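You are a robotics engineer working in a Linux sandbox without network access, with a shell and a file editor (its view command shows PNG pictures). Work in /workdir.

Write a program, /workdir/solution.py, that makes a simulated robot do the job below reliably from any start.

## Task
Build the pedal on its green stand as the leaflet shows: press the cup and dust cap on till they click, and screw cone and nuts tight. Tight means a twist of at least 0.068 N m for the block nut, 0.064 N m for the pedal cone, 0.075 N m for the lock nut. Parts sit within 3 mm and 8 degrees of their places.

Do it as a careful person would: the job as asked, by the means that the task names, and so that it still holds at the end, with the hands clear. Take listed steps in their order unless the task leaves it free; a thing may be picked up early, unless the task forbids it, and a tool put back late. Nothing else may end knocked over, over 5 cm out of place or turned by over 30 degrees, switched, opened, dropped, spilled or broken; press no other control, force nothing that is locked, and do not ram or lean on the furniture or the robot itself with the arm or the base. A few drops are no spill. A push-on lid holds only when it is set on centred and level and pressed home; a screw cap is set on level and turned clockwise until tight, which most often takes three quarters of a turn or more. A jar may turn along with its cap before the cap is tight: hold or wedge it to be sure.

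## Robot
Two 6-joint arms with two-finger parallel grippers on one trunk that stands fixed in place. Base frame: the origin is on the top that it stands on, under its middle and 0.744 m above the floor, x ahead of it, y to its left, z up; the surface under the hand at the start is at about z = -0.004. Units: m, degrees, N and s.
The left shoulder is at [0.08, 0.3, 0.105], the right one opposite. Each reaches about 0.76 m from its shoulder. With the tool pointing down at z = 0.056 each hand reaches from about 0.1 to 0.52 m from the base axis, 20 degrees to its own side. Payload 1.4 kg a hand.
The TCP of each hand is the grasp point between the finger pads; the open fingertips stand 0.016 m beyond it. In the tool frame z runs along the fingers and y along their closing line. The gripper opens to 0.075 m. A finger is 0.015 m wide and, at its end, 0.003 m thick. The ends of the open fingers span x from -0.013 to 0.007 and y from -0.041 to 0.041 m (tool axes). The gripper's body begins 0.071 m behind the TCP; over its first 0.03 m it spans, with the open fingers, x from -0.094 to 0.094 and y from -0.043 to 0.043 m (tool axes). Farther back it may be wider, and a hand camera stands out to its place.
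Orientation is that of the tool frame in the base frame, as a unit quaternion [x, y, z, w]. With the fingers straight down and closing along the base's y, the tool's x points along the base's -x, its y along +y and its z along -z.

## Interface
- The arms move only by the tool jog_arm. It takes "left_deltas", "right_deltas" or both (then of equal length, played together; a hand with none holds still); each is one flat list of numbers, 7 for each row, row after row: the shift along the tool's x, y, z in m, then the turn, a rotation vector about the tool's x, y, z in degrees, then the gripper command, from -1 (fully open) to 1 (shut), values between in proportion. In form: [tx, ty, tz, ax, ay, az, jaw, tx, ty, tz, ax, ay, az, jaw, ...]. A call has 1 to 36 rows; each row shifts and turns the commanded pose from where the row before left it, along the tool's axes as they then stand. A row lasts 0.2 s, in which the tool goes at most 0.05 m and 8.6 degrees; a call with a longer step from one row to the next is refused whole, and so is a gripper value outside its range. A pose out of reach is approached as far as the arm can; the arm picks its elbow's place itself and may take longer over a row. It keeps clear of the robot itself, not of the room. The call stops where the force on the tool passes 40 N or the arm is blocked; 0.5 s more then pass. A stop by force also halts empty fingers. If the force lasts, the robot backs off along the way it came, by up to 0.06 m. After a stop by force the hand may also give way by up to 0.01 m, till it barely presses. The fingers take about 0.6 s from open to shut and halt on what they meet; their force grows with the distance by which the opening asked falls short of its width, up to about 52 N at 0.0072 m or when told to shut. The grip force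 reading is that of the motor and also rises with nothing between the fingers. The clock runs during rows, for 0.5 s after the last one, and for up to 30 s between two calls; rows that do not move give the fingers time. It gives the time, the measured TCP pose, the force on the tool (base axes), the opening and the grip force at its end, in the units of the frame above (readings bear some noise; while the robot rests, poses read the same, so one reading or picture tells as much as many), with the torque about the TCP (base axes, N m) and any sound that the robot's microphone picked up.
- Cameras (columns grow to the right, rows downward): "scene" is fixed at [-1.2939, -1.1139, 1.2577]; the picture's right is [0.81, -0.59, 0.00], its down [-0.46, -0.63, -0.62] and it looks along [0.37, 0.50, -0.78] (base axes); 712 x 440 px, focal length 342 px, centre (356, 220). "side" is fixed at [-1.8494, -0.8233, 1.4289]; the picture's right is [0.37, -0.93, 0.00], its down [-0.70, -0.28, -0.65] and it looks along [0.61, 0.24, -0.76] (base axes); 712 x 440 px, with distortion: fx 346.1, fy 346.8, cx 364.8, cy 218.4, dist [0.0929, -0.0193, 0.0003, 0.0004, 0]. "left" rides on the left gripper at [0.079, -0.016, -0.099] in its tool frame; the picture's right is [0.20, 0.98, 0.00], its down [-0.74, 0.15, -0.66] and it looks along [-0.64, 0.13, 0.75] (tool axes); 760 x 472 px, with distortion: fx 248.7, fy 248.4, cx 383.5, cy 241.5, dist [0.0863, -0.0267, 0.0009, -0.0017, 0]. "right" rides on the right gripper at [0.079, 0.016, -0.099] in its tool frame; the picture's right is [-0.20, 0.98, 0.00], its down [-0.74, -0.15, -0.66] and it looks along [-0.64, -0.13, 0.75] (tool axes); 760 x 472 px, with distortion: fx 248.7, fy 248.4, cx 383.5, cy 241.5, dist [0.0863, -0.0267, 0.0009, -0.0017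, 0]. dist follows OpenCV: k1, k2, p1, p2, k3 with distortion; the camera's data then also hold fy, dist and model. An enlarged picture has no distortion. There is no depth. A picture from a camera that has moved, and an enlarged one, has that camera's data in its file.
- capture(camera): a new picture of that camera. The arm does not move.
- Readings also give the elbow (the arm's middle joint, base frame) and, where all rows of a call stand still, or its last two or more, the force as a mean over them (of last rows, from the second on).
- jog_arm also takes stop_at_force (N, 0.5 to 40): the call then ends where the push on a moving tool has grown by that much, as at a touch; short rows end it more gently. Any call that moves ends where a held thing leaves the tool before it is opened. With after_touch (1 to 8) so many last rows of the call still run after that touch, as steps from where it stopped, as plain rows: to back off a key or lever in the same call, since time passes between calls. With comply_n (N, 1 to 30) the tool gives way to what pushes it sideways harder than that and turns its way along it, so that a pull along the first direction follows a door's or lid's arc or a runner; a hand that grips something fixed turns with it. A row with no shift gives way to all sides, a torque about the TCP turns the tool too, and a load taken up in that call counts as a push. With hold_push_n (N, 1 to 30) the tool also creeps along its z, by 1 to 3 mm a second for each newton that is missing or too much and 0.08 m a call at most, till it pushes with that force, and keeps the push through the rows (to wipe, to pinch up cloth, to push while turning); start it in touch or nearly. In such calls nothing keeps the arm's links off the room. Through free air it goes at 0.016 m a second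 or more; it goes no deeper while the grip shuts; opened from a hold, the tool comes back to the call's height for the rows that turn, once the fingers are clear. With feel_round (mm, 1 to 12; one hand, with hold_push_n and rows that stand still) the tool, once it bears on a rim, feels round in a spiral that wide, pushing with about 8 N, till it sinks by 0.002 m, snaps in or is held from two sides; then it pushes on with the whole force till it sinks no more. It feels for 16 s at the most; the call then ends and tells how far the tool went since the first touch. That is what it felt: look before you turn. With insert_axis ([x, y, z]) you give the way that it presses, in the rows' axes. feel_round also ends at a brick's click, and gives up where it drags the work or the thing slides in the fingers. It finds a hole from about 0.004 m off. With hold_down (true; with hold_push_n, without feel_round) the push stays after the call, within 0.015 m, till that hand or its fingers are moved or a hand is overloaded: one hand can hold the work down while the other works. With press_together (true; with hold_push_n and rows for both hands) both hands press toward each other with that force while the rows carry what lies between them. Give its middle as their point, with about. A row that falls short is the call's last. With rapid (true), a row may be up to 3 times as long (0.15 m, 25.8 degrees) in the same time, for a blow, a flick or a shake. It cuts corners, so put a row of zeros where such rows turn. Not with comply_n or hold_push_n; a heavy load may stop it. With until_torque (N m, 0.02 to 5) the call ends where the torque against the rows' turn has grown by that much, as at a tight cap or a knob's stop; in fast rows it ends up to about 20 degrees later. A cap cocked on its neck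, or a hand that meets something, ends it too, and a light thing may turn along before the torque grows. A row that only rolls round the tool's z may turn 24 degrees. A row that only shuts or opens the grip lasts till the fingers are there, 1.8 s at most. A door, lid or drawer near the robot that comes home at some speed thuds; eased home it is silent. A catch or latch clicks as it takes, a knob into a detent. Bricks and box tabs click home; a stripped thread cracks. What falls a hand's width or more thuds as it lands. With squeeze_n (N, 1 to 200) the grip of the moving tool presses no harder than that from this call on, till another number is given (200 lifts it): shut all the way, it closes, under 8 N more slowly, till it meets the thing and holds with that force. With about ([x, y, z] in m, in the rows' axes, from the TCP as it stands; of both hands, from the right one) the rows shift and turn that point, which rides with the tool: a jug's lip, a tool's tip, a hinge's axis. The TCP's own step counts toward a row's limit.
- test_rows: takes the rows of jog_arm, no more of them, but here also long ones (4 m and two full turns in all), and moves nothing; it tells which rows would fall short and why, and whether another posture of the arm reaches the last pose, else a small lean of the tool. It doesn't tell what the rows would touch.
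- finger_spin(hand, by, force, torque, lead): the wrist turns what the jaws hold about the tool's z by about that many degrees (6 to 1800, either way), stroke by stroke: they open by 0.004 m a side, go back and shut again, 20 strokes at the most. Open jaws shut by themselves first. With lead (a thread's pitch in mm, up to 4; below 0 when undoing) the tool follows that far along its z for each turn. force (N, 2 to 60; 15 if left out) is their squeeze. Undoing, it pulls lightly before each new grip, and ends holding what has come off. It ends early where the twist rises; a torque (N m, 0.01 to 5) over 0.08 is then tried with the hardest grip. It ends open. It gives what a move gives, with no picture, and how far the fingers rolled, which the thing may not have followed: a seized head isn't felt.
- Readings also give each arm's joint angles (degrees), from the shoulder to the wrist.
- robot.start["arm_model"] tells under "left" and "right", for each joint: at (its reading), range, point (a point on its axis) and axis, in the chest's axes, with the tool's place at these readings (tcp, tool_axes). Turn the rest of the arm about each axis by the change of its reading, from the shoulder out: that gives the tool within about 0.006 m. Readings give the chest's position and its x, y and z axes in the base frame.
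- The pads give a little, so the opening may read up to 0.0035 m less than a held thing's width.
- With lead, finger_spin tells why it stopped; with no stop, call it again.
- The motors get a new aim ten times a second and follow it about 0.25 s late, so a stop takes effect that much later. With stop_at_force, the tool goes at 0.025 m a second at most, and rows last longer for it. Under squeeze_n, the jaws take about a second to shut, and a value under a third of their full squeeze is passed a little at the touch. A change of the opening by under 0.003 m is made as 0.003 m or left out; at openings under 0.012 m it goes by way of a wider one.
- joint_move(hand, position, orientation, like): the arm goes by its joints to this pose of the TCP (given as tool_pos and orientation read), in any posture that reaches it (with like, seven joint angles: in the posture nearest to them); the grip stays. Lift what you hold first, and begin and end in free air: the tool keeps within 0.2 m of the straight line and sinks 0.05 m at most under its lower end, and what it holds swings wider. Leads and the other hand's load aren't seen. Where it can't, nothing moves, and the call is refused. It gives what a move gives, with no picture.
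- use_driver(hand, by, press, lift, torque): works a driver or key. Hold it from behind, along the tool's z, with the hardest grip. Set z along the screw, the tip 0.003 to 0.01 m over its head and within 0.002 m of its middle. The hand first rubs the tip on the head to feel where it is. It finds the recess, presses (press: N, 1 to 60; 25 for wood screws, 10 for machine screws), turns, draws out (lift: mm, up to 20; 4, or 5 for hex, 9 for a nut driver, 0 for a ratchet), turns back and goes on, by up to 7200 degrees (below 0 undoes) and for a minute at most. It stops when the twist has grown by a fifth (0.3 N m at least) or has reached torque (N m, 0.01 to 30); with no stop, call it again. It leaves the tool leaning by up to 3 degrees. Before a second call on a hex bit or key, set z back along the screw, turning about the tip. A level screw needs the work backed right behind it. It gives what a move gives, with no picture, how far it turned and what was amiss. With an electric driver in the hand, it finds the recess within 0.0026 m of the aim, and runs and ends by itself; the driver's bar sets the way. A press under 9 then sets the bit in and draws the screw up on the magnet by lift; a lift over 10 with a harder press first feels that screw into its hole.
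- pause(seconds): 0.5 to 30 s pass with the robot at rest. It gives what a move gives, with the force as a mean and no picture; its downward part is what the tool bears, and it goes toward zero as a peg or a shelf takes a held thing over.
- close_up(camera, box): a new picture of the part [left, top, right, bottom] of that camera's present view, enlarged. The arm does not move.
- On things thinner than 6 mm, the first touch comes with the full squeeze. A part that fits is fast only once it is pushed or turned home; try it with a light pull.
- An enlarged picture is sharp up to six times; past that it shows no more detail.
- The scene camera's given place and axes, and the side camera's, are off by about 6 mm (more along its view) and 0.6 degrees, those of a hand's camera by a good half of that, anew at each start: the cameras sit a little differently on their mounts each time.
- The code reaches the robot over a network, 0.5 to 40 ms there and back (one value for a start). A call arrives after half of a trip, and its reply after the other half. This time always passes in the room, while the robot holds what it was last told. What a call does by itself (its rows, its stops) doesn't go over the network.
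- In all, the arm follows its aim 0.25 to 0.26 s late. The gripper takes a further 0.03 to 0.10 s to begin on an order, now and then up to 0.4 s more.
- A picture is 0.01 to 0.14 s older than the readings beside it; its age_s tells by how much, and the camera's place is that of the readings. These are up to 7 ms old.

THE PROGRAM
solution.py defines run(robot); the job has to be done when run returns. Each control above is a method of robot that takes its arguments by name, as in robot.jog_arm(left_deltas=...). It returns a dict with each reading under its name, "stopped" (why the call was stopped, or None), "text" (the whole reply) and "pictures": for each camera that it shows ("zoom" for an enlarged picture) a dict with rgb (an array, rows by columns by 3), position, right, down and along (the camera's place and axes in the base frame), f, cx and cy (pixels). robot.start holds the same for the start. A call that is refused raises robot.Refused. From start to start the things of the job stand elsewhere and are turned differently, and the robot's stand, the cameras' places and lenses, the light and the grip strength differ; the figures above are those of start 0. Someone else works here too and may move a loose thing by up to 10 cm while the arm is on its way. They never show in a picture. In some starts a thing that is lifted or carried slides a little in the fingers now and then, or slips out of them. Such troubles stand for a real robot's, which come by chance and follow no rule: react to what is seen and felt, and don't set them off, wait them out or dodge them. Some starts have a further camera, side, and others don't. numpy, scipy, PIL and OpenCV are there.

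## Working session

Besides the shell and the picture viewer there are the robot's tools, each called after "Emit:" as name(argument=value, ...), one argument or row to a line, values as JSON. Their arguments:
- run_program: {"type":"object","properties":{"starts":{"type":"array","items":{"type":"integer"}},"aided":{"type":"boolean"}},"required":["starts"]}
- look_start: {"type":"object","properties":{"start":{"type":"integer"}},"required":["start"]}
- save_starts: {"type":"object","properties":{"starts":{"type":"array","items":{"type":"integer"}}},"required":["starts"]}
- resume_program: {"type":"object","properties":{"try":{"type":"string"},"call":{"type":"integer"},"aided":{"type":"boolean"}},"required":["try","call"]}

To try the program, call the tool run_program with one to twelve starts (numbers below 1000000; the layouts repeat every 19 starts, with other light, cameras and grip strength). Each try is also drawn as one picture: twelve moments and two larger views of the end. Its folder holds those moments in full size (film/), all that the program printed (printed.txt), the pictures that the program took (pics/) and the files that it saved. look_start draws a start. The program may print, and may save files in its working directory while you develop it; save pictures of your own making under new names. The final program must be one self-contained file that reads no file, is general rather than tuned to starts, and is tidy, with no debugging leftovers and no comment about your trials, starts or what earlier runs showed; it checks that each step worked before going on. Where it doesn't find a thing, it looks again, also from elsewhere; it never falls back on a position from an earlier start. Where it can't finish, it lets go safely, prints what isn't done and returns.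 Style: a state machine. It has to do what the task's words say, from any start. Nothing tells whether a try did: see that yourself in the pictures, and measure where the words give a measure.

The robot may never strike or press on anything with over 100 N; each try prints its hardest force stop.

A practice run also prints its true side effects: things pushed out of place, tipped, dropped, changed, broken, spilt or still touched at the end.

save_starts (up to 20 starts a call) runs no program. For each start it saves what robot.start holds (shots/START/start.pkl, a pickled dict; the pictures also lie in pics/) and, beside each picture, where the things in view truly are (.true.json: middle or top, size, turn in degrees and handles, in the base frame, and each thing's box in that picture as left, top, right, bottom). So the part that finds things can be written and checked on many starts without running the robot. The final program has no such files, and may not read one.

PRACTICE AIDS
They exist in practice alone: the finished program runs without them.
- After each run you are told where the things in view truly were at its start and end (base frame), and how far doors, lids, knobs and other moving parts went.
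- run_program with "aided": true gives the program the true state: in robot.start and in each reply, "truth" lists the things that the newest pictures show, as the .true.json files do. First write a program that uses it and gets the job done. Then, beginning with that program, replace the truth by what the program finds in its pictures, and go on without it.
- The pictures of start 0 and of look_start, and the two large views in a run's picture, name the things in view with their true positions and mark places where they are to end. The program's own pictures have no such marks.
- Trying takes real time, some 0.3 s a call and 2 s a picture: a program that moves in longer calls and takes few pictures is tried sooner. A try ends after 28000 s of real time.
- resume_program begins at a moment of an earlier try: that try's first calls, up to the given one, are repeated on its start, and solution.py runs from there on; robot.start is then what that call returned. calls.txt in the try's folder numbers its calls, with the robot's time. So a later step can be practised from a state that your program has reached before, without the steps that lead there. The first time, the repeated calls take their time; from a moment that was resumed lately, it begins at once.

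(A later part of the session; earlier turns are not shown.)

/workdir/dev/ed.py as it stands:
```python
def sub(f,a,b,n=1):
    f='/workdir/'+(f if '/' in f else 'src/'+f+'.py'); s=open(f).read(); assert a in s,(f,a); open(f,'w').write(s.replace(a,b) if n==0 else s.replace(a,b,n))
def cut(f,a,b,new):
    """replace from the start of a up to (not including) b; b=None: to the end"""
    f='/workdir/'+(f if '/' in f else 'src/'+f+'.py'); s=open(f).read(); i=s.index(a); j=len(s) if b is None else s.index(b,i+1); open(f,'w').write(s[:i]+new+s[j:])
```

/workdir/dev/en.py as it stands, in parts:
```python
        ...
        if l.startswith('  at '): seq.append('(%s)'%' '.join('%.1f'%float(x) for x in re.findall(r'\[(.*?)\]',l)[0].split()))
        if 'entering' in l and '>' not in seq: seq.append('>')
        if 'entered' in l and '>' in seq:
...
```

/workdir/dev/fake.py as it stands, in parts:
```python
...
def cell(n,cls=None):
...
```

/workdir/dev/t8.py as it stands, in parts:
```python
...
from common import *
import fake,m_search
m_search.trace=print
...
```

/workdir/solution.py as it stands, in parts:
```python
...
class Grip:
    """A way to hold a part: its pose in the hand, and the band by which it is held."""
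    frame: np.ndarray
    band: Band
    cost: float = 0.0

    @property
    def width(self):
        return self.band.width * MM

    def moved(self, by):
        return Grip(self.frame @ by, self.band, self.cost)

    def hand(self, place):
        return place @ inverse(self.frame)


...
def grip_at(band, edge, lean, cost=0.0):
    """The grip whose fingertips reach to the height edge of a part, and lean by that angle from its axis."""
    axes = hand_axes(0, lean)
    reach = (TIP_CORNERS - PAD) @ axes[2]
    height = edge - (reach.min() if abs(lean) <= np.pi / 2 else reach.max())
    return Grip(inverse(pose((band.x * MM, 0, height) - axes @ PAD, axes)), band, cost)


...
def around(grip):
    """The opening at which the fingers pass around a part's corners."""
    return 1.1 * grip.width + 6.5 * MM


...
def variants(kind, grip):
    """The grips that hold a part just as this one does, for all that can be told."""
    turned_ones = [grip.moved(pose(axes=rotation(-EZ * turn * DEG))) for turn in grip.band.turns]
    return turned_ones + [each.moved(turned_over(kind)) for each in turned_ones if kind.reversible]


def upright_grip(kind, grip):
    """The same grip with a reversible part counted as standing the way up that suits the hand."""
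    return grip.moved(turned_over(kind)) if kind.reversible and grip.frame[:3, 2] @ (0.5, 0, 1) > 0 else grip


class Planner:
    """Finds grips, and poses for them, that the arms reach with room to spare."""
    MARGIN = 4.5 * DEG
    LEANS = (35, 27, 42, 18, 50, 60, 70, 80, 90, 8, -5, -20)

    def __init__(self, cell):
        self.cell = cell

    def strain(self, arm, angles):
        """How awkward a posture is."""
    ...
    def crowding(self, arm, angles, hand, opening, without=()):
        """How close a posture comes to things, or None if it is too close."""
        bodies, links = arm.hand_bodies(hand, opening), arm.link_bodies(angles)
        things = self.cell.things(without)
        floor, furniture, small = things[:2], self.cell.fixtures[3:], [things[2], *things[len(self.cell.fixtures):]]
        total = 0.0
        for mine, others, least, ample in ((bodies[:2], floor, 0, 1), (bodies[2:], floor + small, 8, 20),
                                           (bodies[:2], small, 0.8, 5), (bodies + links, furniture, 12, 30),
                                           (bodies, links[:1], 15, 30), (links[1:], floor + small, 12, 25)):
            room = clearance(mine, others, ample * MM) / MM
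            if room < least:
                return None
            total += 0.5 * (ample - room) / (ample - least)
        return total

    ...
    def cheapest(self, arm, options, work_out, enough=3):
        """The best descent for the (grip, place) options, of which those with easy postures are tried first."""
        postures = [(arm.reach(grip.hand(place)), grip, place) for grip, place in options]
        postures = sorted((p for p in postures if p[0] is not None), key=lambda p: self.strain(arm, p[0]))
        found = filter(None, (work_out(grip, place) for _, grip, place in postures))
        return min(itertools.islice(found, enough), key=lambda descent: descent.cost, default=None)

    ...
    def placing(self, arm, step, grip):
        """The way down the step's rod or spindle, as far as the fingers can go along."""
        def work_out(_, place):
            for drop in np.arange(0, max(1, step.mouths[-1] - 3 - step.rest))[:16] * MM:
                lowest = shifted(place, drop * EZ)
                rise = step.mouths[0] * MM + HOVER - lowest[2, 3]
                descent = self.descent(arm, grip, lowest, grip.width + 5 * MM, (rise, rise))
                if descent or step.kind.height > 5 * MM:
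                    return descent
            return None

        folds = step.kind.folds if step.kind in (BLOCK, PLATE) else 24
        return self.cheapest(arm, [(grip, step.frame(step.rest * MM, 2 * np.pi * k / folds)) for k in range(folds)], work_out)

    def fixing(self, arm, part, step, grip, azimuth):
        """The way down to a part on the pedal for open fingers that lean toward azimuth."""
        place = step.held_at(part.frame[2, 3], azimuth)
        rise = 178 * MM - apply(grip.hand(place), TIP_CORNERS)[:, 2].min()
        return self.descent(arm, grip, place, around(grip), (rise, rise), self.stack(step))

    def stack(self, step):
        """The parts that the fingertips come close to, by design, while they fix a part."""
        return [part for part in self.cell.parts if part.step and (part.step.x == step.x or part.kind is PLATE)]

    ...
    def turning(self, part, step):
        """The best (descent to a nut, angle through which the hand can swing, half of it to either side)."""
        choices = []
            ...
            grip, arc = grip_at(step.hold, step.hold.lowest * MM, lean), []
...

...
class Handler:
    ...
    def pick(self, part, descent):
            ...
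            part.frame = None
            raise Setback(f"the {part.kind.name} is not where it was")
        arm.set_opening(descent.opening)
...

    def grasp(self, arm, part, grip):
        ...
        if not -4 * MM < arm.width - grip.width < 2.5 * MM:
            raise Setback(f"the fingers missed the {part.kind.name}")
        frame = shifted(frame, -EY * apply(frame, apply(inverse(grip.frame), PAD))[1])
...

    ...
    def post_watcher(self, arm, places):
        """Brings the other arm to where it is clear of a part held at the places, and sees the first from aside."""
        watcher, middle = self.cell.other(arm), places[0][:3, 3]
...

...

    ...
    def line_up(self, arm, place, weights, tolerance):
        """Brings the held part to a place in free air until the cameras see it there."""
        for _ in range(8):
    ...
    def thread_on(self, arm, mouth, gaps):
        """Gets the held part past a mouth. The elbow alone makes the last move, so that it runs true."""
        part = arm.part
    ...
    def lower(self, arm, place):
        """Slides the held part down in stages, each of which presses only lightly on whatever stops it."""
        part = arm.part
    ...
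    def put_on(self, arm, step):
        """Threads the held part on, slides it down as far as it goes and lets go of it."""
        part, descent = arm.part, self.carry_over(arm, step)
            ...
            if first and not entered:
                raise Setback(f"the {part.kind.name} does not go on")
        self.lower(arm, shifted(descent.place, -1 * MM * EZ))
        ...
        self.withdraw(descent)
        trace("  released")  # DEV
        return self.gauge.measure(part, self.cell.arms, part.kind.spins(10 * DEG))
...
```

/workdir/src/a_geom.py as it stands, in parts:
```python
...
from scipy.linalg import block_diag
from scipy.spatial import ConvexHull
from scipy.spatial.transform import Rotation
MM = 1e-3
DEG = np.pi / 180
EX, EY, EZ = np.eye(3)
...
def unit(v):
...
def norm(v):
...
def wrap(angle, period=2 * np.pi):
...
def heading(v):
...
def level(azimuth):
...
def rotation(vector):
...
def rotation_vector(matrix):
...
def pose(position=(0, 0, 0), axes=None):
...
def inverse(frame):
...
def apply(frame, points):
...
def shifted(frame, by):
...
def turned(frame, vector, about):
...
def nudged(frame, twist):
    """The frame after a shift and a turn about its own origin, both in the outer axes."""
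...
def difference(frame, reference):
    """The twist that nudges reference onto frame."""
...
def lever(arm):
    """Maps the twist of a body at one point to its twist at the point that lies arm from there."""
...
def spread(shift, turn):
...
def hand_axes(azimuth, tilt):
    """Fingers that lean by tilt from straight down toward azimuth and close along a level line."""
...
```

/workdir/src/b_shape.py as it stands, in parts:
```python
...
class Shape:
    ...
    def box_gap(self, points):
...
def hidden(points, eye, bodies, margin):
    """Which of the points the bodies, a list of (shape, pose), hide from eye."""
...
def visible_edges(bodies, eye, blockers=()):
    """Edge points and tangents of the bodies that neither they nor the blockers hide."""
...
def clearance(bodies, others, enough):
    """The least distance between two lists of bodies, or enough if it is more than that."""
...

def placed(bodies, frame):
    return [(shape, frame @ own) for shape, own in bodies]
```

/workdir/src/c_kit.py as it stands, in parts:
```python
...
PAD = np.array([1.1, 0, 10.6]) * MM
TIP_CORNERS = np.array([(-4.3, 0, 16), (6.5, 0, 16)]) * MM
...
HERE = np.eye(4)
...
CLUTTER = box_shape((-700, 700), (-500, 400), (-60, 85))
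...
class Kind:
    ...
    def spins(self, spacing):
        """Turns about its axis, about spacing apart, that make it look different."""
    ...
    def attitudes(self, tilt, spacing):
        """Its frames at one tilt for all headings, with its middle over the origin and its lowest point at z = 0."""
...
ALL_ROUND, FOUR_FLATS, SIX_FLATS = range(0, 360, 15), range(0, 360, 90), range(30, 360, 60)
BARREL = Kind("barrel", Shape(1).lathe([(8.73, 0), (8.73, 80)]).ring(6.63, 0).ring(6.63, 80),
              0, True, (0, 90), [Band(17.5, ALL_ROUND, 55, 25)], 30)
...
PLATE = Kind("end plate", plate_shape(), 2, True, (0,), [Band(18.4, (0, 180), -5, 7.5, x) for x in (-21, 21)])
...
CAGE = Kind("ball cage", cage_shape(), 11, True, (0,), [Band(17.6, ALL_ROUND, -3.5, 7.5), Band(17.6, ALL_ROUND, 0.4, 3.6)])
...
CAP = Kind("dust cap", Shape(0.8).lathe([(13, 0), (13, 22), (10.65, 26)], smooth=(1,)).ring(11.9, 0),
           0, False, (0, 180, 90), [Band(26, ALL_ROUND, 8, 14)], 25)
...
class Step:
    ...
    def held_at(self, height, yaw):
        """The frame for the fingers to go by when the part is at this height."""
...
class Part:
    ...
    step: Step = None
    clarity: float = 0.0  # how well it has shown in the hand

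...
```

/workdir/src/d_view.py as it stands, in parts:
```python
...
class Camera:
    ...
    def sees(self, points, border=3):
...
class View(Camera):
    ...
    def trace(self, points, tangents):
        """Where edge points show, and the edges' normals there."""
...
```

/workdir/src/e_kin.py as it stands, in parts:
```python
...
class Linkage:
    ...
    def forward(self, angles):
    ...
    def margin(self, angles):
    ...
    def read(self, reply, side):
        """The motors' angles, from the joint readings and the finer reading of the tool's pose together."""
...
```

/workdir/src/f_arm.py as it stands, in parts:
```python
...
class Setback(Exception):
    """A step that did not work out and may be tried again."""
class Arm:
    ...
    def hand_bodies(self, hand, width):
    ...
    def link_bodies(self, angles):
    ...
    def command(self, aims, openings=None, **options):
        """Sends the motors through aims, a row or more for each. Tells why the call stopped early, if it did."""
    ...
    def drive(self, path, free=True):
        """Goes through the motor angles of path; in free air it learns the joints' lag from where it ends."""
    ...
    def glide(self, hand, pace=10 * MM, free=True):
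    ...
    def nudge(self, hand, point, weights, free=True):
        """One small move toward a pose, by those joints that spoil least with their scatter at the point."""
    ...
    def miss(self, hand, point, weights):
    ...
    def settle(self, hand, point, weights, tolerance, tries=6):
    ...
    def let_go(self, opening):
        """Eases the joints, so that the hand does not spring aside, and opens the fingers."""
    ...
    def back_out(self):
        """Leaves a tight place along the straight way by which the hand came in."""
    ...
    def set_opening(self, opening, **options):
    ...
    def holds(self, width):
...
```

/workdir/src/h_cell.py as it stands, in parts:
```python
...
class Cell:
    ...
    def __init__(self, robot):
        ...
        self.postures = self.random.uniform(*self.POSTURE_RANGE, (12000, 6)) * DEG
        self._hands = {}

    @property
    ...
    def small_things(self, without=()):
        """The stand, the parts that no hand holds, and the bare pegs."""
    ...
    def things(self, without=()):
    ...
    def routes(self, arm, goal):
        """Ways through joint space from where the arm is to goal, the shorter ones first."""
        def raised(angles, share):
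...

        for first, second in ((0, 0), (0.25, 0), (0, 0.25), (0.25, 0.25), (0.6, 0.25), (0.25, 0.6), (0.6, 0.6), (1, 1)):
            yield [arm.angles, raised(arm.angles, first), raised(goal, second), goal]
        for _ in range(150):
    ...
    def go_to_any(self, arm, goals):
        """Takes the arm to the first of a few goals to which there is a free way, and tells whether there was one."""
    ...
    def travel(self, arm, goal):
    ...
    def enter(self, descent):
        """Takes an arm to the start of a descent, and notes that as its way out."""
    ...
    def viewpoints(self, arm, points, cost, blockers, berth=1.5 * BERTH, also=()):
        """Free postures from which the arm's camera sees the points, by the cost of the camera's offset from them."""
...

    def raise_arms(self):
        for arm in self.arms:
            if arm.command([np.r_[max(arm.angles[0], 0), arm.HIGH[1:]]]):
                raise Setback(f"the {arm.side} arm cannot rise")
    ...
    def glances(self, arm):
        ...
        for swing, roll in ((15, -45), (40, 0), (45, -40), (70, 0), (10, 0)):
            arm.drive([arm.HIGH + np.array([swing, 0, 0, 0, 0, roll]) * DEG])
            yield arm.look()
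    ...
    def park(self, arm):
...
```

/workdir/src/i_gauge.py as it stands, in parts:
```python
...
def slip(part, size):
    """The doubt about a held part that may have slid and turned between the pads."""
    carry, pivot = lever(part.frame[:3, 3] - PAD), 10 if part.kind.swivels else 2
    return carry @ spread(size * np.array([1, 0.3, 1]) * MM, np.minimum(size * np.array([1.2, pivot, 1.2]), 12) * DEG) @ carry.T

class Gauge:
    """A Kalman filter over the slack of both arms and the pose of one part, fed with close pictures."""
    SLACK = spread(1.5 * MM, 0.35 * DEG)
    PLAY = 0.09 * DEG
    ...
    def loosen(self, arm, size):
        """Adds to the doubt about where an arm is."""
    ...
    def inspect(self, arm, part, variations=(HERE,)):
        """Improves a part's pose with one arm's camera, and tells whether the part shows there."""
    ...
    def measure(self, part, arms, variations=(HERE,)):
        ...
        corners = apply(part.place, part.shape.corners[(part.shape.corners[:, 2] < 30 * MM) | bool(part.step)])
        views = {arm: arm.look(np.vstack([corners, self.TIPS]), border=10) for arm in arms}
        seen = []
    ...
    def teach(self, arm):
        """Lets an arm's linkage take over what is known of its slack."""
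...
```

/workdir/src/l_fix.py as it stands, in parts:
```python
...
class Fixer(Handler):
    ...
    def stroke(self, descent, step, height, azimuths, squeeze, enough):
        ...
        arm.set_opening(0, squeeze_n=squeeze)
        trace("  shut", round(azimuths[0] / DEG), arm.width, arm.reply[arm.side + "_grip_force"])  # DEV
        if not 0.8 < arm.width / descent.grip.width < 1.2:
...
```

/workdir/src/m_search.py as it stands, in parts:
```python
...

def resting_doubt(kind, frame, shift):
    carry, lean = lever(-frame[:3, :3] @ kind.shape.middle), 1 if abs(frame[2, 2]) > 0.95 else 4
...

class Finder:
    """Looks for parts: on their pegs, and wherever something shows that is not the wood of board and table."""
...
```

View /workdir/pics/m.png

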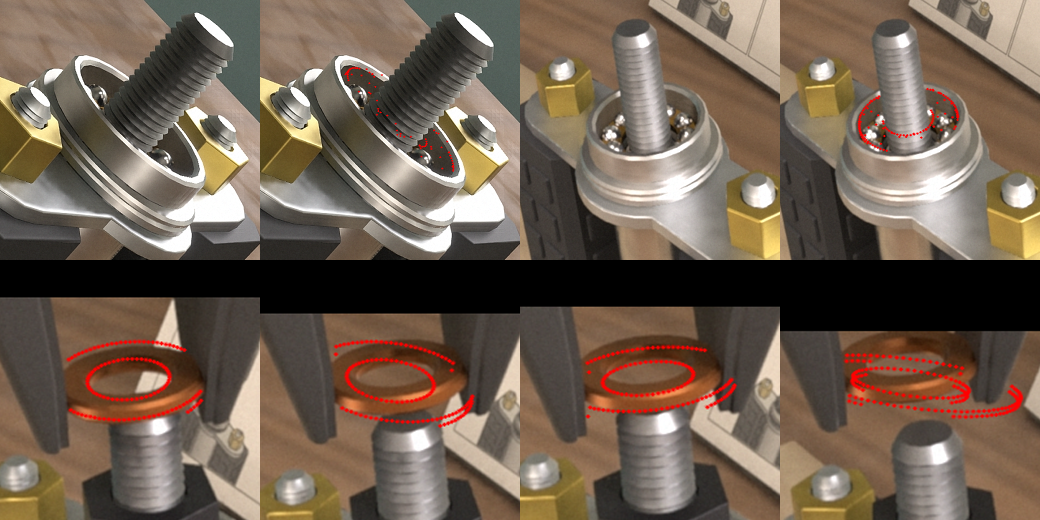

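```bash
cd /workdir/dev; python3 - <<'EOF'
from ed import *
cut('i_gauge','    carry, pivot =','\n\nclass Gauge','''    carry, turn = lever(part.frame[:3, 3] - PAD), np.array([6, 9, 6] if part.kind.swivels else [1.2, 2, 1.2])
    return carry @ spread(size * np.array([1, 0.3, 1]) * MM, np.minimum(size * turn, 12) * DEG) @ carry.T
''')
sub('i_gauge','self.TIPS]), border=10)','self.TIPS]), border=15)')
EOF
python3 t9.py | tail -8
cat > ../src/j_plan.py <<'EOF'
from i_gauge import *


# ---------------------------------------------------------------- choosing grips

@dataclass(eq=False)
class Grip:
    """A way to hold a part: its pose in the hand, and the band by which it is held."""
    frame: np.ndarray
    band: Band
    cost: float = 0.0

    @property
    def width(self):
        return self.band.width * MM

    def moved(self, by):
        return Grip(self.frame @ by, self.band, self.cost)

    def hand(self, place):
        return place @ inverse(self.frame)


@dataclass(eq=False)
class Descent:
    """A straight approach to a part's place from the motor angles above; way points back along it."""
    arm: Arm
    grip: Grip
    place: np.ndarray
    opening: float
    above: np.ndarray
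    cost: float
    way: np.ndarray

    @property
    def yaw(self):
        return heading(self.place[:3, 0])


def cheapest(choices):
    return min(filter(None, choices), key=lambda choice: choice.cost, default=None)


def grip_at(band, edge, lean, cost=0.0):
    """The grip whose fingertips reach to the height edge of a part, and lean by that angle from its axis."""
    axes = hand_axes(0, lean)
    reach = (TIP_CORNERS - PAD) @ axes[2]
    height = edge - (reach.min() if abs(lean) <= np.pi / 2 else reach.max())
    return Grip(inverse(pose((band.x * MM, 0, height) - axes @ PAD, axes)), band, cost)


def grips(kind, leans):
    for (rank, band), lean in itertools.product(enumerate(kind.bands), leans):
        edge, best = (band.lowest, 35) if abs(lean) <= 90 else (band.highest, -155)
        if edge is not None:
            yield grip_at(band, edge * MM, lean * DEG, 0.5 * rank * (band.x == 0) + abs(wrap((lean - best) * DEG)))


def grip_of(part):
    return Grip(part.frame, part.band)


def around(grip):
    """The opening at which the fingers pass around a part's corners."""
    return 1.1 * grip.width + 6.5 * MM


def turned_over(kind):
    return pose(2 * kind.shape.middle[2] * EZ, rotation(EX * np.pi))


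def variants(kind, grip):
    """The grips that hold a part just as this one does, for all that can be told."""
    turns = np.subtract(grip.band.turns, grip.band.turns[0] if grip.cost is None else 0)
    turned_ones = [grip.moved(pose(axes=rotation(-EZ * turn * DEG))) for turn in turns]
    return turned_ones + [each.moved(turned_over(kind)) for each in turned_ones if kind.reversible]


def upright_grip(kind, grip):
    """The same grip with a reversible part counted as standing the way up that suits the hand."""
    return grip.moved(turned_over(kind)) if kind.reversible and grip.frame[:3, 2] @ (0.5, 0, 1) > 0 else grip


class Planner:
    """Finds grips, and poses for them, that the arms reach with room to spare."""
    MARGIN = 4.5 * DEG
    HOVER = 22 * MM
    LEANS = (35, 27, 42, 18, 50, 60, 70, 80, 90, 8, -5, -20)
    ODD_LEANS = (-35, -50, -65, -80, -100, -120, -135, -150, -165, 180, 165, 150, 135, 120, 105)
    MEETING_RANGE = (0, -40, 45, -60, 35, -105), (100, 50, 150, 75, 145, 105)

    def __init__(self, cell):
        self.cell = cell
        self.postures = cell.random.uniform(*self.MEETING_RANGE, (15000, 6)) * DEG

    def strain(self, arm, angles):
        """How awkward a posture is; after a setback also how far it is out of favour, by chance."""
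        near_limit = max(0.0, 1 - arm.real.margin(angles) / (12 * DEG))
        whim = 0.15 * min(self.cell.setbacks, 3) * self.cell.random.random()
        return near_limit + 0.25 * (angles[4] - np.pi / 2) ** 2 + 0.15 * angles[5] ** 2 + max(0.0, 1 - angles[2]) + whim

    def crowding(self, arm, angles, hand, opening, without=()):
        """How close a posture comes to things, or None if it is too close."""
        bodies, links = arm.hand_bodies(hand, opening), arm.link_bodies(angles)
        floor, furniture, small = self.cell.floor, self.cell.furniture, self.cell.small_things(without)
        return tightness((bodies[:2], floor, 0, 1), (bodies[2:], floor + small, 8, 20), (bodies[:2], small, 0.8, 5),
                         (bodies + links, furniture, 12, 30), (bodies, links[:1], 15, 30), (links[1:], floor + small, 12, 25))

    def descent(self, arm, grip, place, opening, rises, without=(), way=EZ):
        """The way to a place from the farthest of rises (least, most) that the arm can make."""
        hand = grip.hand(place)
        angles, cost = arm.reach(hand), 0.0
        for rise in np.unique(np.r_[np.arange(0, rises[1], 12 * MM), rises]):
            higher = None if angles is None else arm.reach(shifted(hand, rise * way), angles)
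            crowding = None if higher is None else self.crowding(arm, higher, shifted(hand, rise * way), opening, without)
            if crowding is None:
                if rise <= rises[0]:
                    return None
                cost += 6 * (rises[1] - rise)
                break
            angles, cost = higher, max(cost, crowding + self.strain(arm, higher))
        return Descent(arm, grip, place, opening, angles, cost + grip.cost, way)

    def easiest(self, arm, options, work_out, enough=3):
        """The best descent for the (grip, place) options, of which those with easy postures are tried first."""
        postures = [(arm.reach(grip.hand(place)), grip, place) for grip, place in options]
        postures = sorted((p for p in postures if p[0] is not None), key=lambda p: self.strain(arm, p[0]))
        return cheapest(itertools.islice(filter(None, (work_out(grip, place) for _, grip, place in postures)), enough))

    def picking(self, arm, part, grip, place):
        """The way down to a part that lies at place, or that is to lie there."""
        def work_out(variant, _):
            for spare in (22, 14, 8):
                descent = self.descent(arm, variant, place, grip.width + spare * MM, (least, max(least, 115 * MM)), [part])
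                if descent:
                    eye = (variant.hand(place) @ arm.mount)[:3, 3] + 20 * MM * EZ
                    unseen = hidden(apply(place, part.shape.corners), eye, self.cell.things([part])[2:], 0).mean()
                    descent.cost += 2 * unseen + (22 - spare) / 20
                    return descent
            return None

        least = 175 * MM - place[2, 3] if apply(place, part.shape.corners)[:, 2].min() > 50 * MM else 35 * MM
        hands = [(variant, variant.hand(place)) for variant in variants(part.kind, grip)]
        return self.easiest(arm, [(variant, place) for variant, hand in hands
                                  if abs(hand[2, 1]) < np.sin(12 * DEG) and hand[2, 2] < -np.cos(62 * DEG)], work_out)

    def placing(self, arm, step, grip, part):
        """The way down the step's rod or spindle, as far as the fingers can go along."""
        def work_out(_, place):
            for drop in np.unique(np.minimum([0, 2, 4, 7, 10, 15], max(0, step.mouths[-1] - 3 - step.rest))) * MM:
                rise = step.mouths[0] * MM + self.HOVER - place[2, 3] - drop
                descent = self.descent(arm, grip, shifted(place, drop * EZ), grip.width + 5 * MM, (rise, rise), [part])
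                if descent:
                    descent.cost += drop / (60 * MM if step.kind.thin else 8 * MM)
                    return descent
            return None

        folds = step.kind.folds if step.kind.keyed else 24
        return self.easiest(arm, [(grip, step.frame(step.rest * MM, 2 * np.pi * k / folds)) for k in range(folds)], work_out, 2)

    def building(self, part, step):
        """The (arm, grip) pairs with which a part can be built in, with the cost of that in the grip; the best first."""
        descents = filter(None, (self.placing(arm, step, grip, part)
                                 for arm in self.cell.arms for grip in grips(part.kind, self.LEANS)))
        return [(d.arm, Grip(d.grip.frame, d.grip.band, d.cost)) for d in sorted(descents, key=lambda d: d.cost)]

    def direct(self, part, place, building):
        """The best descent to a part with one of the grips in which it can be built in."""
        best = None
        for arm, grip in building:
            if best is None or grip.cost + 0.3 < best.cost:
                best = cheapest([best, self.picking(arm, part, grip, place)])
        return best

    def meeting(self, giver, part, held, grip):
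        """(How tight it is, the way of approach in the giver's hand) if one hand is to take what the other holds."""
        hand, cost = grip.hand(held.frame), 0.0
        way, mine = unit(EZ - hand[:3, 2]), giver.hand_bodies(HERE, held.width) + giver.hand_bodies(HERE, held.width + 12 * MM)
        for gap, spare in ((0, 0), (0, 18), (8, 18), (20, 18), (45, 18)):
            theirs = giver.twin.hand_bodies(shifted(hand, gap * MM * way), grip.width + spare * MM)
            tight = tightness((theirs[:2], mine[:2] + mine[4:6], 2, 8), (theirs[2:], mine[2:6], 12, 40), (theirs[:2], mine[2:4], 12, 30))
            if tight is None:
                return None
            cost = max(cost, tight)
        unseen = hidden(apply(held.frame, part.shape.corners), (hand @ giver.twin.mount)[:3, 3], mine[:4], 0).mean()
        return cost + 2 * unseen, way

    def handing(self, giver, part, held, building):
        """The giver's motor angles, and the other arm's descent, for taking over a part in the grip held; or None."""
        def traits(hands):
            return np.hstack([hands[:, :3, 3], 0.15 * hands[:, :3, 0], 0.15 * hands[:, :3, 2]])

        taker = giver.twin
        meetings = [(variant, self.meeting(giver, part, held, variant))
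                    for arm, grip in building if arm is taker for variant in variants(part.kind, grip)]
        meetings = sorted(((Grip(grip.frame, grip.band, grip.cost + meeting[0]), meeting[1])
                           for grip, meeting in meetings if meeting), key=lambda meeting: meeting[0].cost)
        if not meetings:
            return None
        offers, takes = (np.array([arm.real.forward(angles) for angles in self.postures]) for arm in (giver, taker))
        handy, tree, choices = np.nonzero(np.abs(offers[:, 2, 3] - 0.3) < 0.12)[0], KDTree(traits(takes)), []
        for grip, way in meetings[:24]:
            for index in handy[np.argsort(tree.query(traits(offers[handy] @ grip.hand(held.frame)))[0])[:6]]:
                angles, offer = self.postures[index], offers[index]
                descent = self.descent(taker, grip, offer @ held.frame, grip.width + 18 * MM, (40 * MM, 60 * MM), [part],
                                       offer[:3, :3] @ way)
                if descent and self.apart(giver, angles, descent):
                    choices.append((descent.cost + self.strain(giver, angles), angles, descent))
        return min(choices, key=lambda choice: choice[0])[1:] if choices else None

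    def apart(self, giver, angles, descent):
        """Whether the giver, at these motor angles, is clear of all things and of the arm that takes over."""
        taker, hand, links = descent.arm, descent.grip.hand(descent.place), giver.link_bodies(angles)
        mine, theirs = giver.hand_bodies(giver.real.forward(angles), 40 * MM), taker.link_bodies(taker.reach(hand))
        return tightness((mine, self.cell.things() + links[:1] + theirs, 45, 46), (mine, [(CLUTTER, HERE)], 25, 26),
                         (links, self.cell.things()[2:] + theirs + taker.hand_bodies(hand, 40 * MM), 25, 26)) is not None

    def clearings(self, part):
        """A few free spots on the board, those first that lie within easy reach of both arms."""
        spots = apply(self.cell.board, np.array(list(itertools.product(range(-220, 221, 10), range(-80, 81, 10), [0]))) * MM)
        for shape, frame in self.cell.small_things([part]):
            spots = spots[shape.box_gap(apply(inverse(frame), spots)) > part.shape.radius + 18 * MM]
        while len(spots):
            spot = spots[np.argmin(sum((np.linalg.norm(spots - arm.foot, axis=1) - 0.3) ** 2 for arm in self.cell.arms))]
            spots = spots[np.linalg.norm(spots - spot, axis=1) > 70 * MM]
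            yield spot

    def setting_down(self, arm, part, held, building=None):
        """A descent that lays a part on the board; with building, so that it can then be built in without more ado."""
        for spot, tilt in itertools.product(itertools.islice(self.clearings(part), 6), part.kind.rests):
            for attitude in part.kind.attitudes(tilt, 30 * DEG):
                descent = self.picking(arm, part, held, shifted(attitude, spot))
                if descent and (building is None or self.direct(part, descent.place, building)):
                    return descent
        return None

    def fetching(self, part, building):
        """The descent to a part from which it gets to the pedal with the least regripping."""
        direct = self.direct(part, part.frame, building)
        if direct:
            return direct
        pickings = sorted(filter(None, (self.picking(arm, part, grip, part.frame) for arm in self.cell.arms
                                        for grip in grips(part.kind, self.LEANS + self.ODD_LEANS))),
                          key=lambda descent: descent.cost - 0.7 * descent.grip.cost)
        for sequel, descent in itertools.product((self.handing, self.setting_down), pickings[:8]):
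            if sequel(descent.arm, part, descent.grip, building):
                return descent
        return cheapest(pickings)

    # screwing and pressing

    def stack(self, step):
        """The parts that the fingertips come close to, by design, while they fix a part."""
        return [part for part in self.cell.parts if part.step and (part.step.x == step.x or part.kind is PLATE)]

    def fixing(self, arm, part, grip, azimuth):
        """The way down to a part on the pedal for open fingers that lean toward azimuth."""
        place = part.step.held_at(part.frame[2, 3], azimuth)
        rise = 180 * MM - apply(grip.hand(place), TIP_CORNERS)[:, 2].min()
        return self.descent(arm, grip, place, around(grip), (rise, rise), self.stack(part.step))

    def pressing(self, part):
        hold, found = part.step.hold, []
        for arm, lean in itertools.product(self.cell.arms, np.array([12, 20, 28, 36, 45]) * DEG):
            options = [(grip_at(hold, hold.lowest * MM, lean, 2 * lean), part.step.frame(part.frame[2, 3], turn * DEG))
                       for turn in ALL_ROUND]
            found.append(self.easiest(arm, options, lambda grip, place: self.fixing(arm, part, grip, heading(place[:3, 0]))))
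        return cheapest(found)

    def turning(self, part):
        """The best (descent to a nut, angle through which the hand can swing, half of it to either side)."""
        step, choices = part.step, []
        for arm, lean in itertools.product(self.cell.arms, np.array([14, 21, 28, 36, 45]) * DEG):
            grip, arc = grip_at(step.hold, step.hold.lowest * MM, lean), []
            for azimuth in heading(-arm.foot) + np.arange(-90, 91, 5) * DEG:
                angles, crowding = arm.reach(grip.hand(shifted(step.held_at(part.frame[2, 3], azimuth), 3 * MM * EZ))), None
                if arm.real.margin(angles) > self.MARGIN:
                    crowding = self.crowding(arm, angles, grip.hand(step.held_at(0, azimuth)), around(grip), self.stack(step))
                arc = [] if crowding is None else [*arc, (azimuth, crowding + 0.3 * self.strain(arm, angles))]
                for first in range(len(arc) - 5):
                    span, worst = azimuth - arc[first][0], max(cost for _, cost in arc[first:])
                    choices.append((worst + 3 / span + lean, arm, grip, azimuth, span))
        for _, arm, grip, azimuth, span in sorted(choices, key=lambda choice: choice[0]):
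            descent = self.fixing(arm, part, grip, azimuth - span / 2)
            if descent:
                return descent, span
        return None, 0.0
EOF
python3 - <<'EOF'
from ed import *
sub('j_plan','''    turns = np.subtract(grip.band.turns, grip.band.turns[0] if grip.cost is None else 0)
    turned_ones = [grip.moved(pose(axes=rotation(-EZ * turn * DEG))) for turn in turns]''','''    turned_ones = [grip.moved(pose(axes=rotation(EZ * (turn - grip.band.turns[0]) * DEG))) for turn in grip.band.turns]''')
sub('j_plan','''            yield grip_at(band, edge * MM, lean * DEG, 0.5 * rank * (band.x == 0) + abs(wrap((lean - best) * DEG)))''','''            grip = grip_at(band, edge * MM, lean * DEG, 0.5 * rank * (band.x == 0) + abs(wrap((lean - best) * DEG)))
            yield grip.moved(pose(axes=rotation(-EZ * band.turns[0] * DEG)))''')
sub('a_geom','import ConvexHull','import ConvexHull, KDTree')
sub('b_shape','''def placed(''','''def tightness(*pairs):
    """How far (bodies, others, least, ample) fall short of ample room in mm; None if any has less than the least."""
    total = 0.0
    for bodies, others, least, ample in pairs:
        room = clearance(bodies, others, ample * MM) / MM
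        if room < least:
            return None
        total += 0.5 * (ample - room) / (ample - least)
    return total


def placed(''')
sub('h_cell','''        self._hands = {}
''','''        self.setbacks = 0
        self._hands = {}
''')
sub('h_cell','''        for first, second in ((0, 0), (0.25, 0), (0, 0.25), (0.25, 0.25), (0.6, 0.25), (0.25, 0.6), (0.6, 0.6), (1, 1)):
''','''        shares = [(0, 0), (0.25, 0), (0, 0.25), (0.25, 0.25), (0.6, 0.25), (0.25, 0.6), (0.6, 0.6), (1, 1)]
        for first, second in shares[::-1] if self.setbacks % 2 else shares:
''')
sub('h_cell','goal, the shorter ones first."""','goal: the shorter ones first, or after a setback the higher."""')
sub('h_cell','''            arm.drive([arm.HIGH + np.array([swing, 0, 0, 0, 0, roll]) * DEG])''','''            whim = self.random.uniform(-3, 3, 6) * (2, 1, 1, 0, 2, 3) * min(self.setbacks, 2)
            arm.drive([arm.HIGH + (whim + (swing, 0, 0, 0, 0, roll)) * DEG])''')
sub('h_cell','''            if arm.command([np.r_[max(arm.angles[0], 0), arm.HIGH[1:]]]):''','''            arm.real = arm.told
            if arm.command([np.r_[np.clip(arm.angles[0], 0, arm.PARKED[0]), arm.HIGH[1:]]]):''')
sub('h_cell','''    def raise_arms(self):
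''','''    def raise_arms(self):
        self._hands.clear()
''')
EOF
cat > ../src/k_skill.py <<'EOF'
from j_plan import *


# ---------------------------------------------------------------- handling parts

class Handler:
    """Picks parts up, regrips them and threads them on, guided by both hand cameras."""
    AT_PART = np.diag([1, 1, 1, 0.02, 0.02, 0.02])

    def __init__(self, cell):
        self.cell = cell
        self.gauge = Gauge(cell)
        self.planner = Planner(cell)

    def shows(self, arm, part):
        """Whether a part shows about where it is thought to be."""
        if self.gauge.inspect(arm, part):
            return True
        part.doubt = part.doubt + (slip(part, 2) if part.holder else resting_doubt(part.kind, part.frame, 7 * MM))
        self.gauge.loosen(arm, 2)
        return self.gauge.inspect(arm, part)

    def take(self, part, descent):
        """Comes up to a part in stages, with a look after each, and closes the fingers on it."""
        arm, grip, way = descent.arm, descent.grip, descent.way
        arm.set_opening(descent.opening if part.holder else arm.WIDEST)
        self.cell.enter(descent)
        self.gauge.loosen(arm, 3 if part.holder else 0)
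        clear = (apply(part.place, part.shape.corners) @ way).max() - (apply(grip.hand(part.place), TIP_CORNERS) @ way).min()
        for gap, tolerance in ((clear + 8 * MM, 2 * MM), (2 * MM, 1.5 * MM)):
            if not self.shows(arm, part):
                if not part.holder:
                    part.lose()
                raise Setback(f"the {part.kind.name} is not where it was")
            arm.set_opening(descent.opening)
            goal = shifted(grip.hand(part.place), min(gap, (arm.hand - grip.hand(part.place))[:3, 3] @ way) * way)
            arm.glide(goal)
            arm.settle(goal, apply(goal, PAD), self.AT_PART, tolerance)
        for attempt in range(4):
            self.gauge.inspect(arm, part)
            goal = grip.hand(part.place)
            if attempt == 3 or arm.miss(goal, apply(goal, PAD), self.AT_PART) < 0.8 * MM:
                break
            arm.settle(goal, apply(goal, PAD), self.AT_PART, 0.6 * MM)
        self.grasp(arm, part, grip)

    def grasp(self, arm, part, grip):
        frame = inverse(arm.hand) @ part.place
        arm.set_opening(0, squeeze_n=part.kind.squeeze)
        trace("  grasp", arm.side, difference(frame, grip.frame) / np.repeat([MM, DEG], 3), "width", arm.width, grip.width, arm.reply[arm.side + "_grip_force"])  # DEV
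        if not arm.holds(grip.width):
            raise Setback(f"the fingers missed the {part.kind.name}")
        frame = shifted(frame, -EY * apply(frame, apply(inverse(grip.frame), PAD))[1])
        part.pass_to(arm, upright_grip(part.kind, Grip(frame, grip.band)).frame)
        part.band, part.doubt = grip.band, slip(part, 1.0)

    def check_hold(self, arm):
        """Makes sure that the fingers still hold their part, and looks how it sits in them."""
        part = arm.part
        if not arm.holds(part.band.width * MM):
            raise Setback(f"the {part.kind.name} has left the fingers")
        part.doubt = part.doubt + slip(part, 1.0)
        seen = self.gauge.inspect(arm, part)  # DEV
        trace("  hold", seen, arm.width, part.frame[:3, 3] / MM, part.frame[:3, 2].round(3)); return  # DEV
        self.gauge.inspect(arm, part)

    def pick(self, part, descent):
        arm = descent.arm
        self.cell.park(arm.twin)
        self.take(part, descent)
        arm.glide(shifted(arm.hand, 14 * MM * EZ), 4 * MM, free=False)
        arm.back_out()
        self.check_hold(arm)

    def hand_over(self, part, angles, descent):
        giver, taker = part.holder, descent.arm
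        self.cell.park(taker)
        self.cell.travel(giver, angles)
        self.check_hold(giver)
        self.take(part, descent)
        giver.way_out = -descent.way, giver.hand[:3, 3] - 30 * MM * descent.way
        giver.let_go(giver.width + 14 * MM)
        giver.back_out()
        taker.back_out()
        self.check_hold(taker)

    def set_down(self, part, descent):
        arm, planned = descent.arm, part.frame
        self.cell.park(arm.twin)
        self.cell.enter(descent)
        self.check_hold(arm)
        hand = descent.grip.hand(descent.place) @ planned @ inverse(part.frame)
        arm.glide(shifted(hand, 8 * MM * EZ))
        arm.glide(shifted(hand, -2.5 * MM * EZ), 2 * MM, free=False)
        part.pass_to(None, descent.place)
        part.doubt = resting_doubt(part.kind, part.frame, 5 * MM)
        arm.let_go(arm.width + 8 * MM)
        arm.set_opening(descent.opening)
        arm.back_out()

    # threading on

    def post_watcher(self, arm, places):
        """Brings the other arm to where it is clear of a part held at the places, and sees the first from aside."""
        watcher, middle = arm.twin, places[0][:3, 3]
        hands = [place @ inverse(arm.part.frame) for place in places]
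        sight = unit((hands[0] @ arm.mount)[:2, 3] - middle[:2])
        worker = [body for hand in hands if arm.reach(hand) is not None
                  for body in arm.hand_bodies(hand, arm.width) + arm.link_bodies(arm.reach(hand))]

        def cost(offsets, postures):
            distance = np.linalg.norm(offsets, axis=1)
            return (5 * distance + 2.5 * (np.abs(unit(offsets[:, :2]) @ sight) - 0.35) ** 2
                    + 2 * (offsets[:, 2] / distance - 0.35) ** 2 + 0.05 * np.linalg.norm(postures - watcher.angles, axis=1))

        def full_cost(angles):
            camera = watcher.camera(watcher.real.forward(angles), self.cell.things()[2:] + worker[:7])
            points = visible_edges([(arm.part.shape, places[0])], camera.eye)[0]
            shown = camera.sees(points[points[:, 2] < middle[2] + 30 * MM]).mean()
            return cost(camera.eye[None] - middle, angles[None])[0] - 1.6 * min(shown, 0.55)

        watcher.set_opening(watcher.WIDEST)
        points = middle + np.array([(0, 0, -16), (14, 0, 0), (-14, 0, 0), (0, 14, 0), (0, -14, 0), (0, 0, 20)]) * MM
        postures = self.cell.viewpoints(watcher, points, cost, self.cell.furniture + worker[2:7], also=worker)
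        self.cell.go_to_any(watcher, sorted(itertools.islice(postures, 40), key=full_cost)[self.cell.setbacks:])

    def measure(self, arm, sliding=0.25):
        arm.part.doubt = arm.part.doubt + slip(arm.part, sliding)
        return self.gauge.measure(arm.part, self.cell.arms)

    def hand_for(self, descent, place):
        """The hand's pose that has the held part at place, turned no more from the planned one than is needed."""
        part, planned = descent.arm.part, descent.grip.hand(descent.place)[:3, :3]
        hand = place @ inverse(part.frame)
        if part.kind.swivels:
            axes = rotation(0.5 * rotation_vector(hand[:3, :3] @ planned.T) * (1, 1, 0)) @ planned
            return pose(place[:3, 3] - axes @ part.frame[:3, 3], axes)
        return hand if part.kind.keyed else turned(hand, EZ * wrap(heading(planned[:, 1]) - heading(hand[:3, 1])), place[:3, 3])

    def line_up(self, descent, place, weights, tolerance):
        """Brings the held part to a place in free air until the cameras see it there."""
        arm = descent.arm
        for attempt in range(8):
            goal = self.hand_for(descent, place)
            if norm(arm.part.place[:3, 3] - place[:3, 3]) > 4 * MM:
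                arm.glide(goal, 5 * MM)
            arm.settle(goal, place[:3, 3], weights, 0.8 * tolerance)
            self.measure(arm)
            if arm.miss(self.hand_for(descent, place), place[:3, 3], weights) < tolerance * (1 + 0.15 * attempt):
                break

    def thread_on(self, descent, mouth, gaps):
        """Gets the held part past a mouth. The elbow alone makes the last move, so that it runs true."""
        arm, part = descent.arm, descent.arm.part
        hand, jacobian = arm.real.jacobian(arm.angles)
        way = lever(part.place[:3, 3] - hand[:3, 3]) @ jacobian[:, 2]
        lean = 0.006 if part.kind.swivels else 0.015
        weights = np.diag([1, 1, 0.3, lean, lean, 0.03 if part.kind is PLATE else 0.006])
        weights[:2, 2] = -way[:2] / way[2]
        for gap in gaps:
            self.line_up(descent, nudged(mouth, way * gap / way[2]), weights, max(0.2 * gap, 0.45 * MM) if gap > 4 * MM else 0.45 * MM)
        arm.drive([arm.angles + np.eye(6)[2] * (mouth[2, 3] - 4 * MM - part.place[2, 3]) / way[2]], free=False)
        for attempt in range(5):
            trace("  entering")  # DEV
            seen, off = self.measure(arm, 0.6), part.place[:3, 3] - mouth[:3, 3]
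            if seen and off[2] < -2 * MM and norm(off[:2]) < (4 * MM if part.kind in (BARREL, CAP) else 2.5 * MM):
                return True
            if attempt < 4:
                place = shifted(mouth, -4 * MM * EZ - 0.4 * MM * attempt * unit(off * (1, 1, 0)))
                arm.nudge(self.hand_for(descent, place), place[:3, 3], self.AT_PART, free=False)
        arm.glide(shifted(arm.hand, (mouth[2, 3] + 4 * MM - part.place[2, 3]) * EZ), 4 * MM, free=False)
        self.measure(arm, 1.0)
        return False

    def lower(self, descent, place):
        """Slides the held part down in stages, each of which presses only lightly on whatever stops it."""
        arm, part = descent.arm, descent.arm.part
        for stage in itertools.count():
            goal = shifted(place, max(0.0, part.place[2, 3] - place[2, 3] - min(8 + 6 * stage, 20) * MM) * EZ)
            arm.glide(self.hand_for(descent, goal), 4 * MM, free=False)
            if goal[2, 3] == place[2, 3] or part.place[2, 3] > goal[2, 3] + 4 * MM:
                return

    def put_on(self, part, step, descent):
        """Threads the held part on, slides it down as far as it goes and lets go of it."""
        arm = descent.arm
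        self.cell.park(arm.twin)
        self.cell.enter(descent)
        self.check_hold(arm)
        if norm(difference(part.frame, descent.grip.frame) / np.repeat([2.5 * MM, 9 * DEG], 3)) > 1 + part.kind.height / (40 * MM):
            raise Setback(f"the {part.kind.name} has slid in the fingers")
        self.post_watcher(arm, [step.frame((step.mouths[-1] + 3) * MM, descent.yaw), descent.place, part.place])
        self.measure(arm)
        for height in np.array(step.mouths) * MM:
            mouth, gaps = step.frame(height, descent.yaw), np.array([8, 2.5]) * MM
            if height < step.mouths[0] * MM:
                self.lower(descent, shifted(mouth, 3 * MM * EZ))
                gaps = [1.5 * MM]
            if not (self.thread_on(descent, mouth, gaps) or any(self.thread_on(descent, mouth, gaps[-1:]) for _ in range(2))):
                raise Setback(f"the {part.kind.name} does not go on")
            trace("  entered True")  # DEV
        for attempt in range(6):
            self.lower(descent, shifted(descent.place, min(attempt, 2) * 0.8 * MM * level(2.4 * attempt) - 1 * MM * EZ))
            self.measure(arm, 0.6)
            if part.place[2, 3] < descent.place[2, 3] + 2.5 * MM:
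                break
        self.gauge.teach(arm)
        part.pass_to(None, step.frame(part.place[2, 3], heading(part.place[:3, 0])))
        part.step = step
        arm.let_go(arm.width + 8 * MM)
        arm.back_out()

    # checking

    def find_on_pedal(self, part, heights, arms):
        """Looks for a part at each of the heights on its rod or spindle in turn, and tells whether it shows."""
        yaw = heading(part.frame[:3, 0])
        for height in heights:
            part.frame = part.step.frame(height, yaw)
            part.doubt = spread(np.array([0.6, 0.6, 0.7 if part.kind is CAGE else 2]) * MM, np.array([2, 2, 5]) * DEG)
            if self.gauge.measure(part, arms, part.kind.spins(10 * DEG) if part.kind is not PLATE else [HERE]) \
                    and part.frame[2, 3] > (part.step.seat - 3) * MM:
                return True
        part.frame = part.step.frame(heights[0], yaw)
        return False

    def look_down(self, part):
        """Brings a camera to where it looks steeply down on a part, from a side chosen by chance. Gives its arm."""
        points = part.frame[:3, 3] + np.array([(15, 0, 0), (-15, 0, 0), (0, 15, 0), (0, -15, 0), (0, 0, 25)]) * MM
        best = 0.15 * EZ + 0.07 * level(self.cell.random.uniform(0, 2 * np.pi))
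        for arm in sorted(self.cell.arms, key=lambda arm: norm(arm.foot)):
            self.cell.park(arm.twin)
            arm.set_opening(arm.WIDEST)
            if self.cell.go_to_any(arm, self.cell.viewpoints(arm, points, lambda offsets, _: np.linalg.norm(offsets - best, axis=1),
                                                             self.cell.furniture)):
                return arm
        raise Setback(f"no camera gets a view of the {part.kind.name}")

    def locate_built(self, part):
        """Measures a part that has been let go of on the pedal, and tells whether it is there."""
        heights = np.arange(part.step.rest * MM, part.frame[2, 3] + 2 * MM, 3 * MM) if part.frame[2, 3] > part.step.rest * MM \
            else [part.frame[2, 3]]
        trace("  released")  # DEV
        if part.kind is not CAGE and self.find_on_pedal(part, heights, self.cell.arms):
            return True
        return any(self.find_on_pedal(part, heights, [self.look_down(part)]) for _ in range(3))

    def sits_well(self, part):
        askew = part.kind.keyed and abs(wrap(heading(part.frame[:3, 0]), np.pi / 2)) > 5.5 * DEG
        return part.frame[2, 3] < (part.step.rest + 2.5) * MM and not askew
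EOF
python3 - <<'EOF'
from ed import *
sub('k_skill','max(0.2 * gap, 0.45 * MM) if gap > 4 * MM else 0.45 * MM','max(0.18 * gap, 0.45 * MM)')
sub('c_kit','''    clarity: float''','''    last_seen: np.ndarray = None
    clarity: float''')
s=open('/workdir/src/c_kit.py').read()
open('/workdir/src/c_kit.py','w').write(s+'''
    def pass_to(self, holder, frame):
        if self.holder:
            self.holder.part = None
        if holder:
            holder.part = self
        self.holder, self.frame, self.step, self.clarity = holder, frame, None, 0.0

    def lose(self):
        self.last_seen = self.place[:3, 3]
        self.pass_to(None, None)


def resting_doubt(kind, frame, shift):
    """The doubt about a part that lies on something."""
    carry, lean = lever(-frame[:3, :3] @ kind.shape.middle), 1 if abs(frame[2, 2]) > 0.95 else 4
    return carry @ spread(np.array([shift, shift, 2.5 * MM]), np.array([lean, lean, 6]) * DEG) @ carry.T
''')
cut('m_search','def resting_doubt','class Finder','')
EOF
```

```text
93 0.6 0.47 124 [ 0.59  0.01  0.2   0.7   4.51 -0.25]
93 4 0.59 135 [ 0.09 -0.04 -0.19 18.58 -6.39 14.69]
97 0.6 0.27 128 [-0.58  0.12  0.24  0.15 -6.68  1.39]
97 4 0.32 162 [ 2.42  0.13 -0.36 -1.08 26.99  1.1 ]
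99 0.6 0.29 128 [-0.46 -0.25  0.24  3.09 -5.72 -2.9 ]
99 4 0.29 124 [-0.71 -0.14  0.51  1.5  -7.62 -4.14]
103 0.6 0.14 181 [-0.4   0.17 -0.31 -0.57  0.47  1.39]
103 4 0.15 95 [ -6.83   0.56   0.02   1.43 -31.36   3.71]
```

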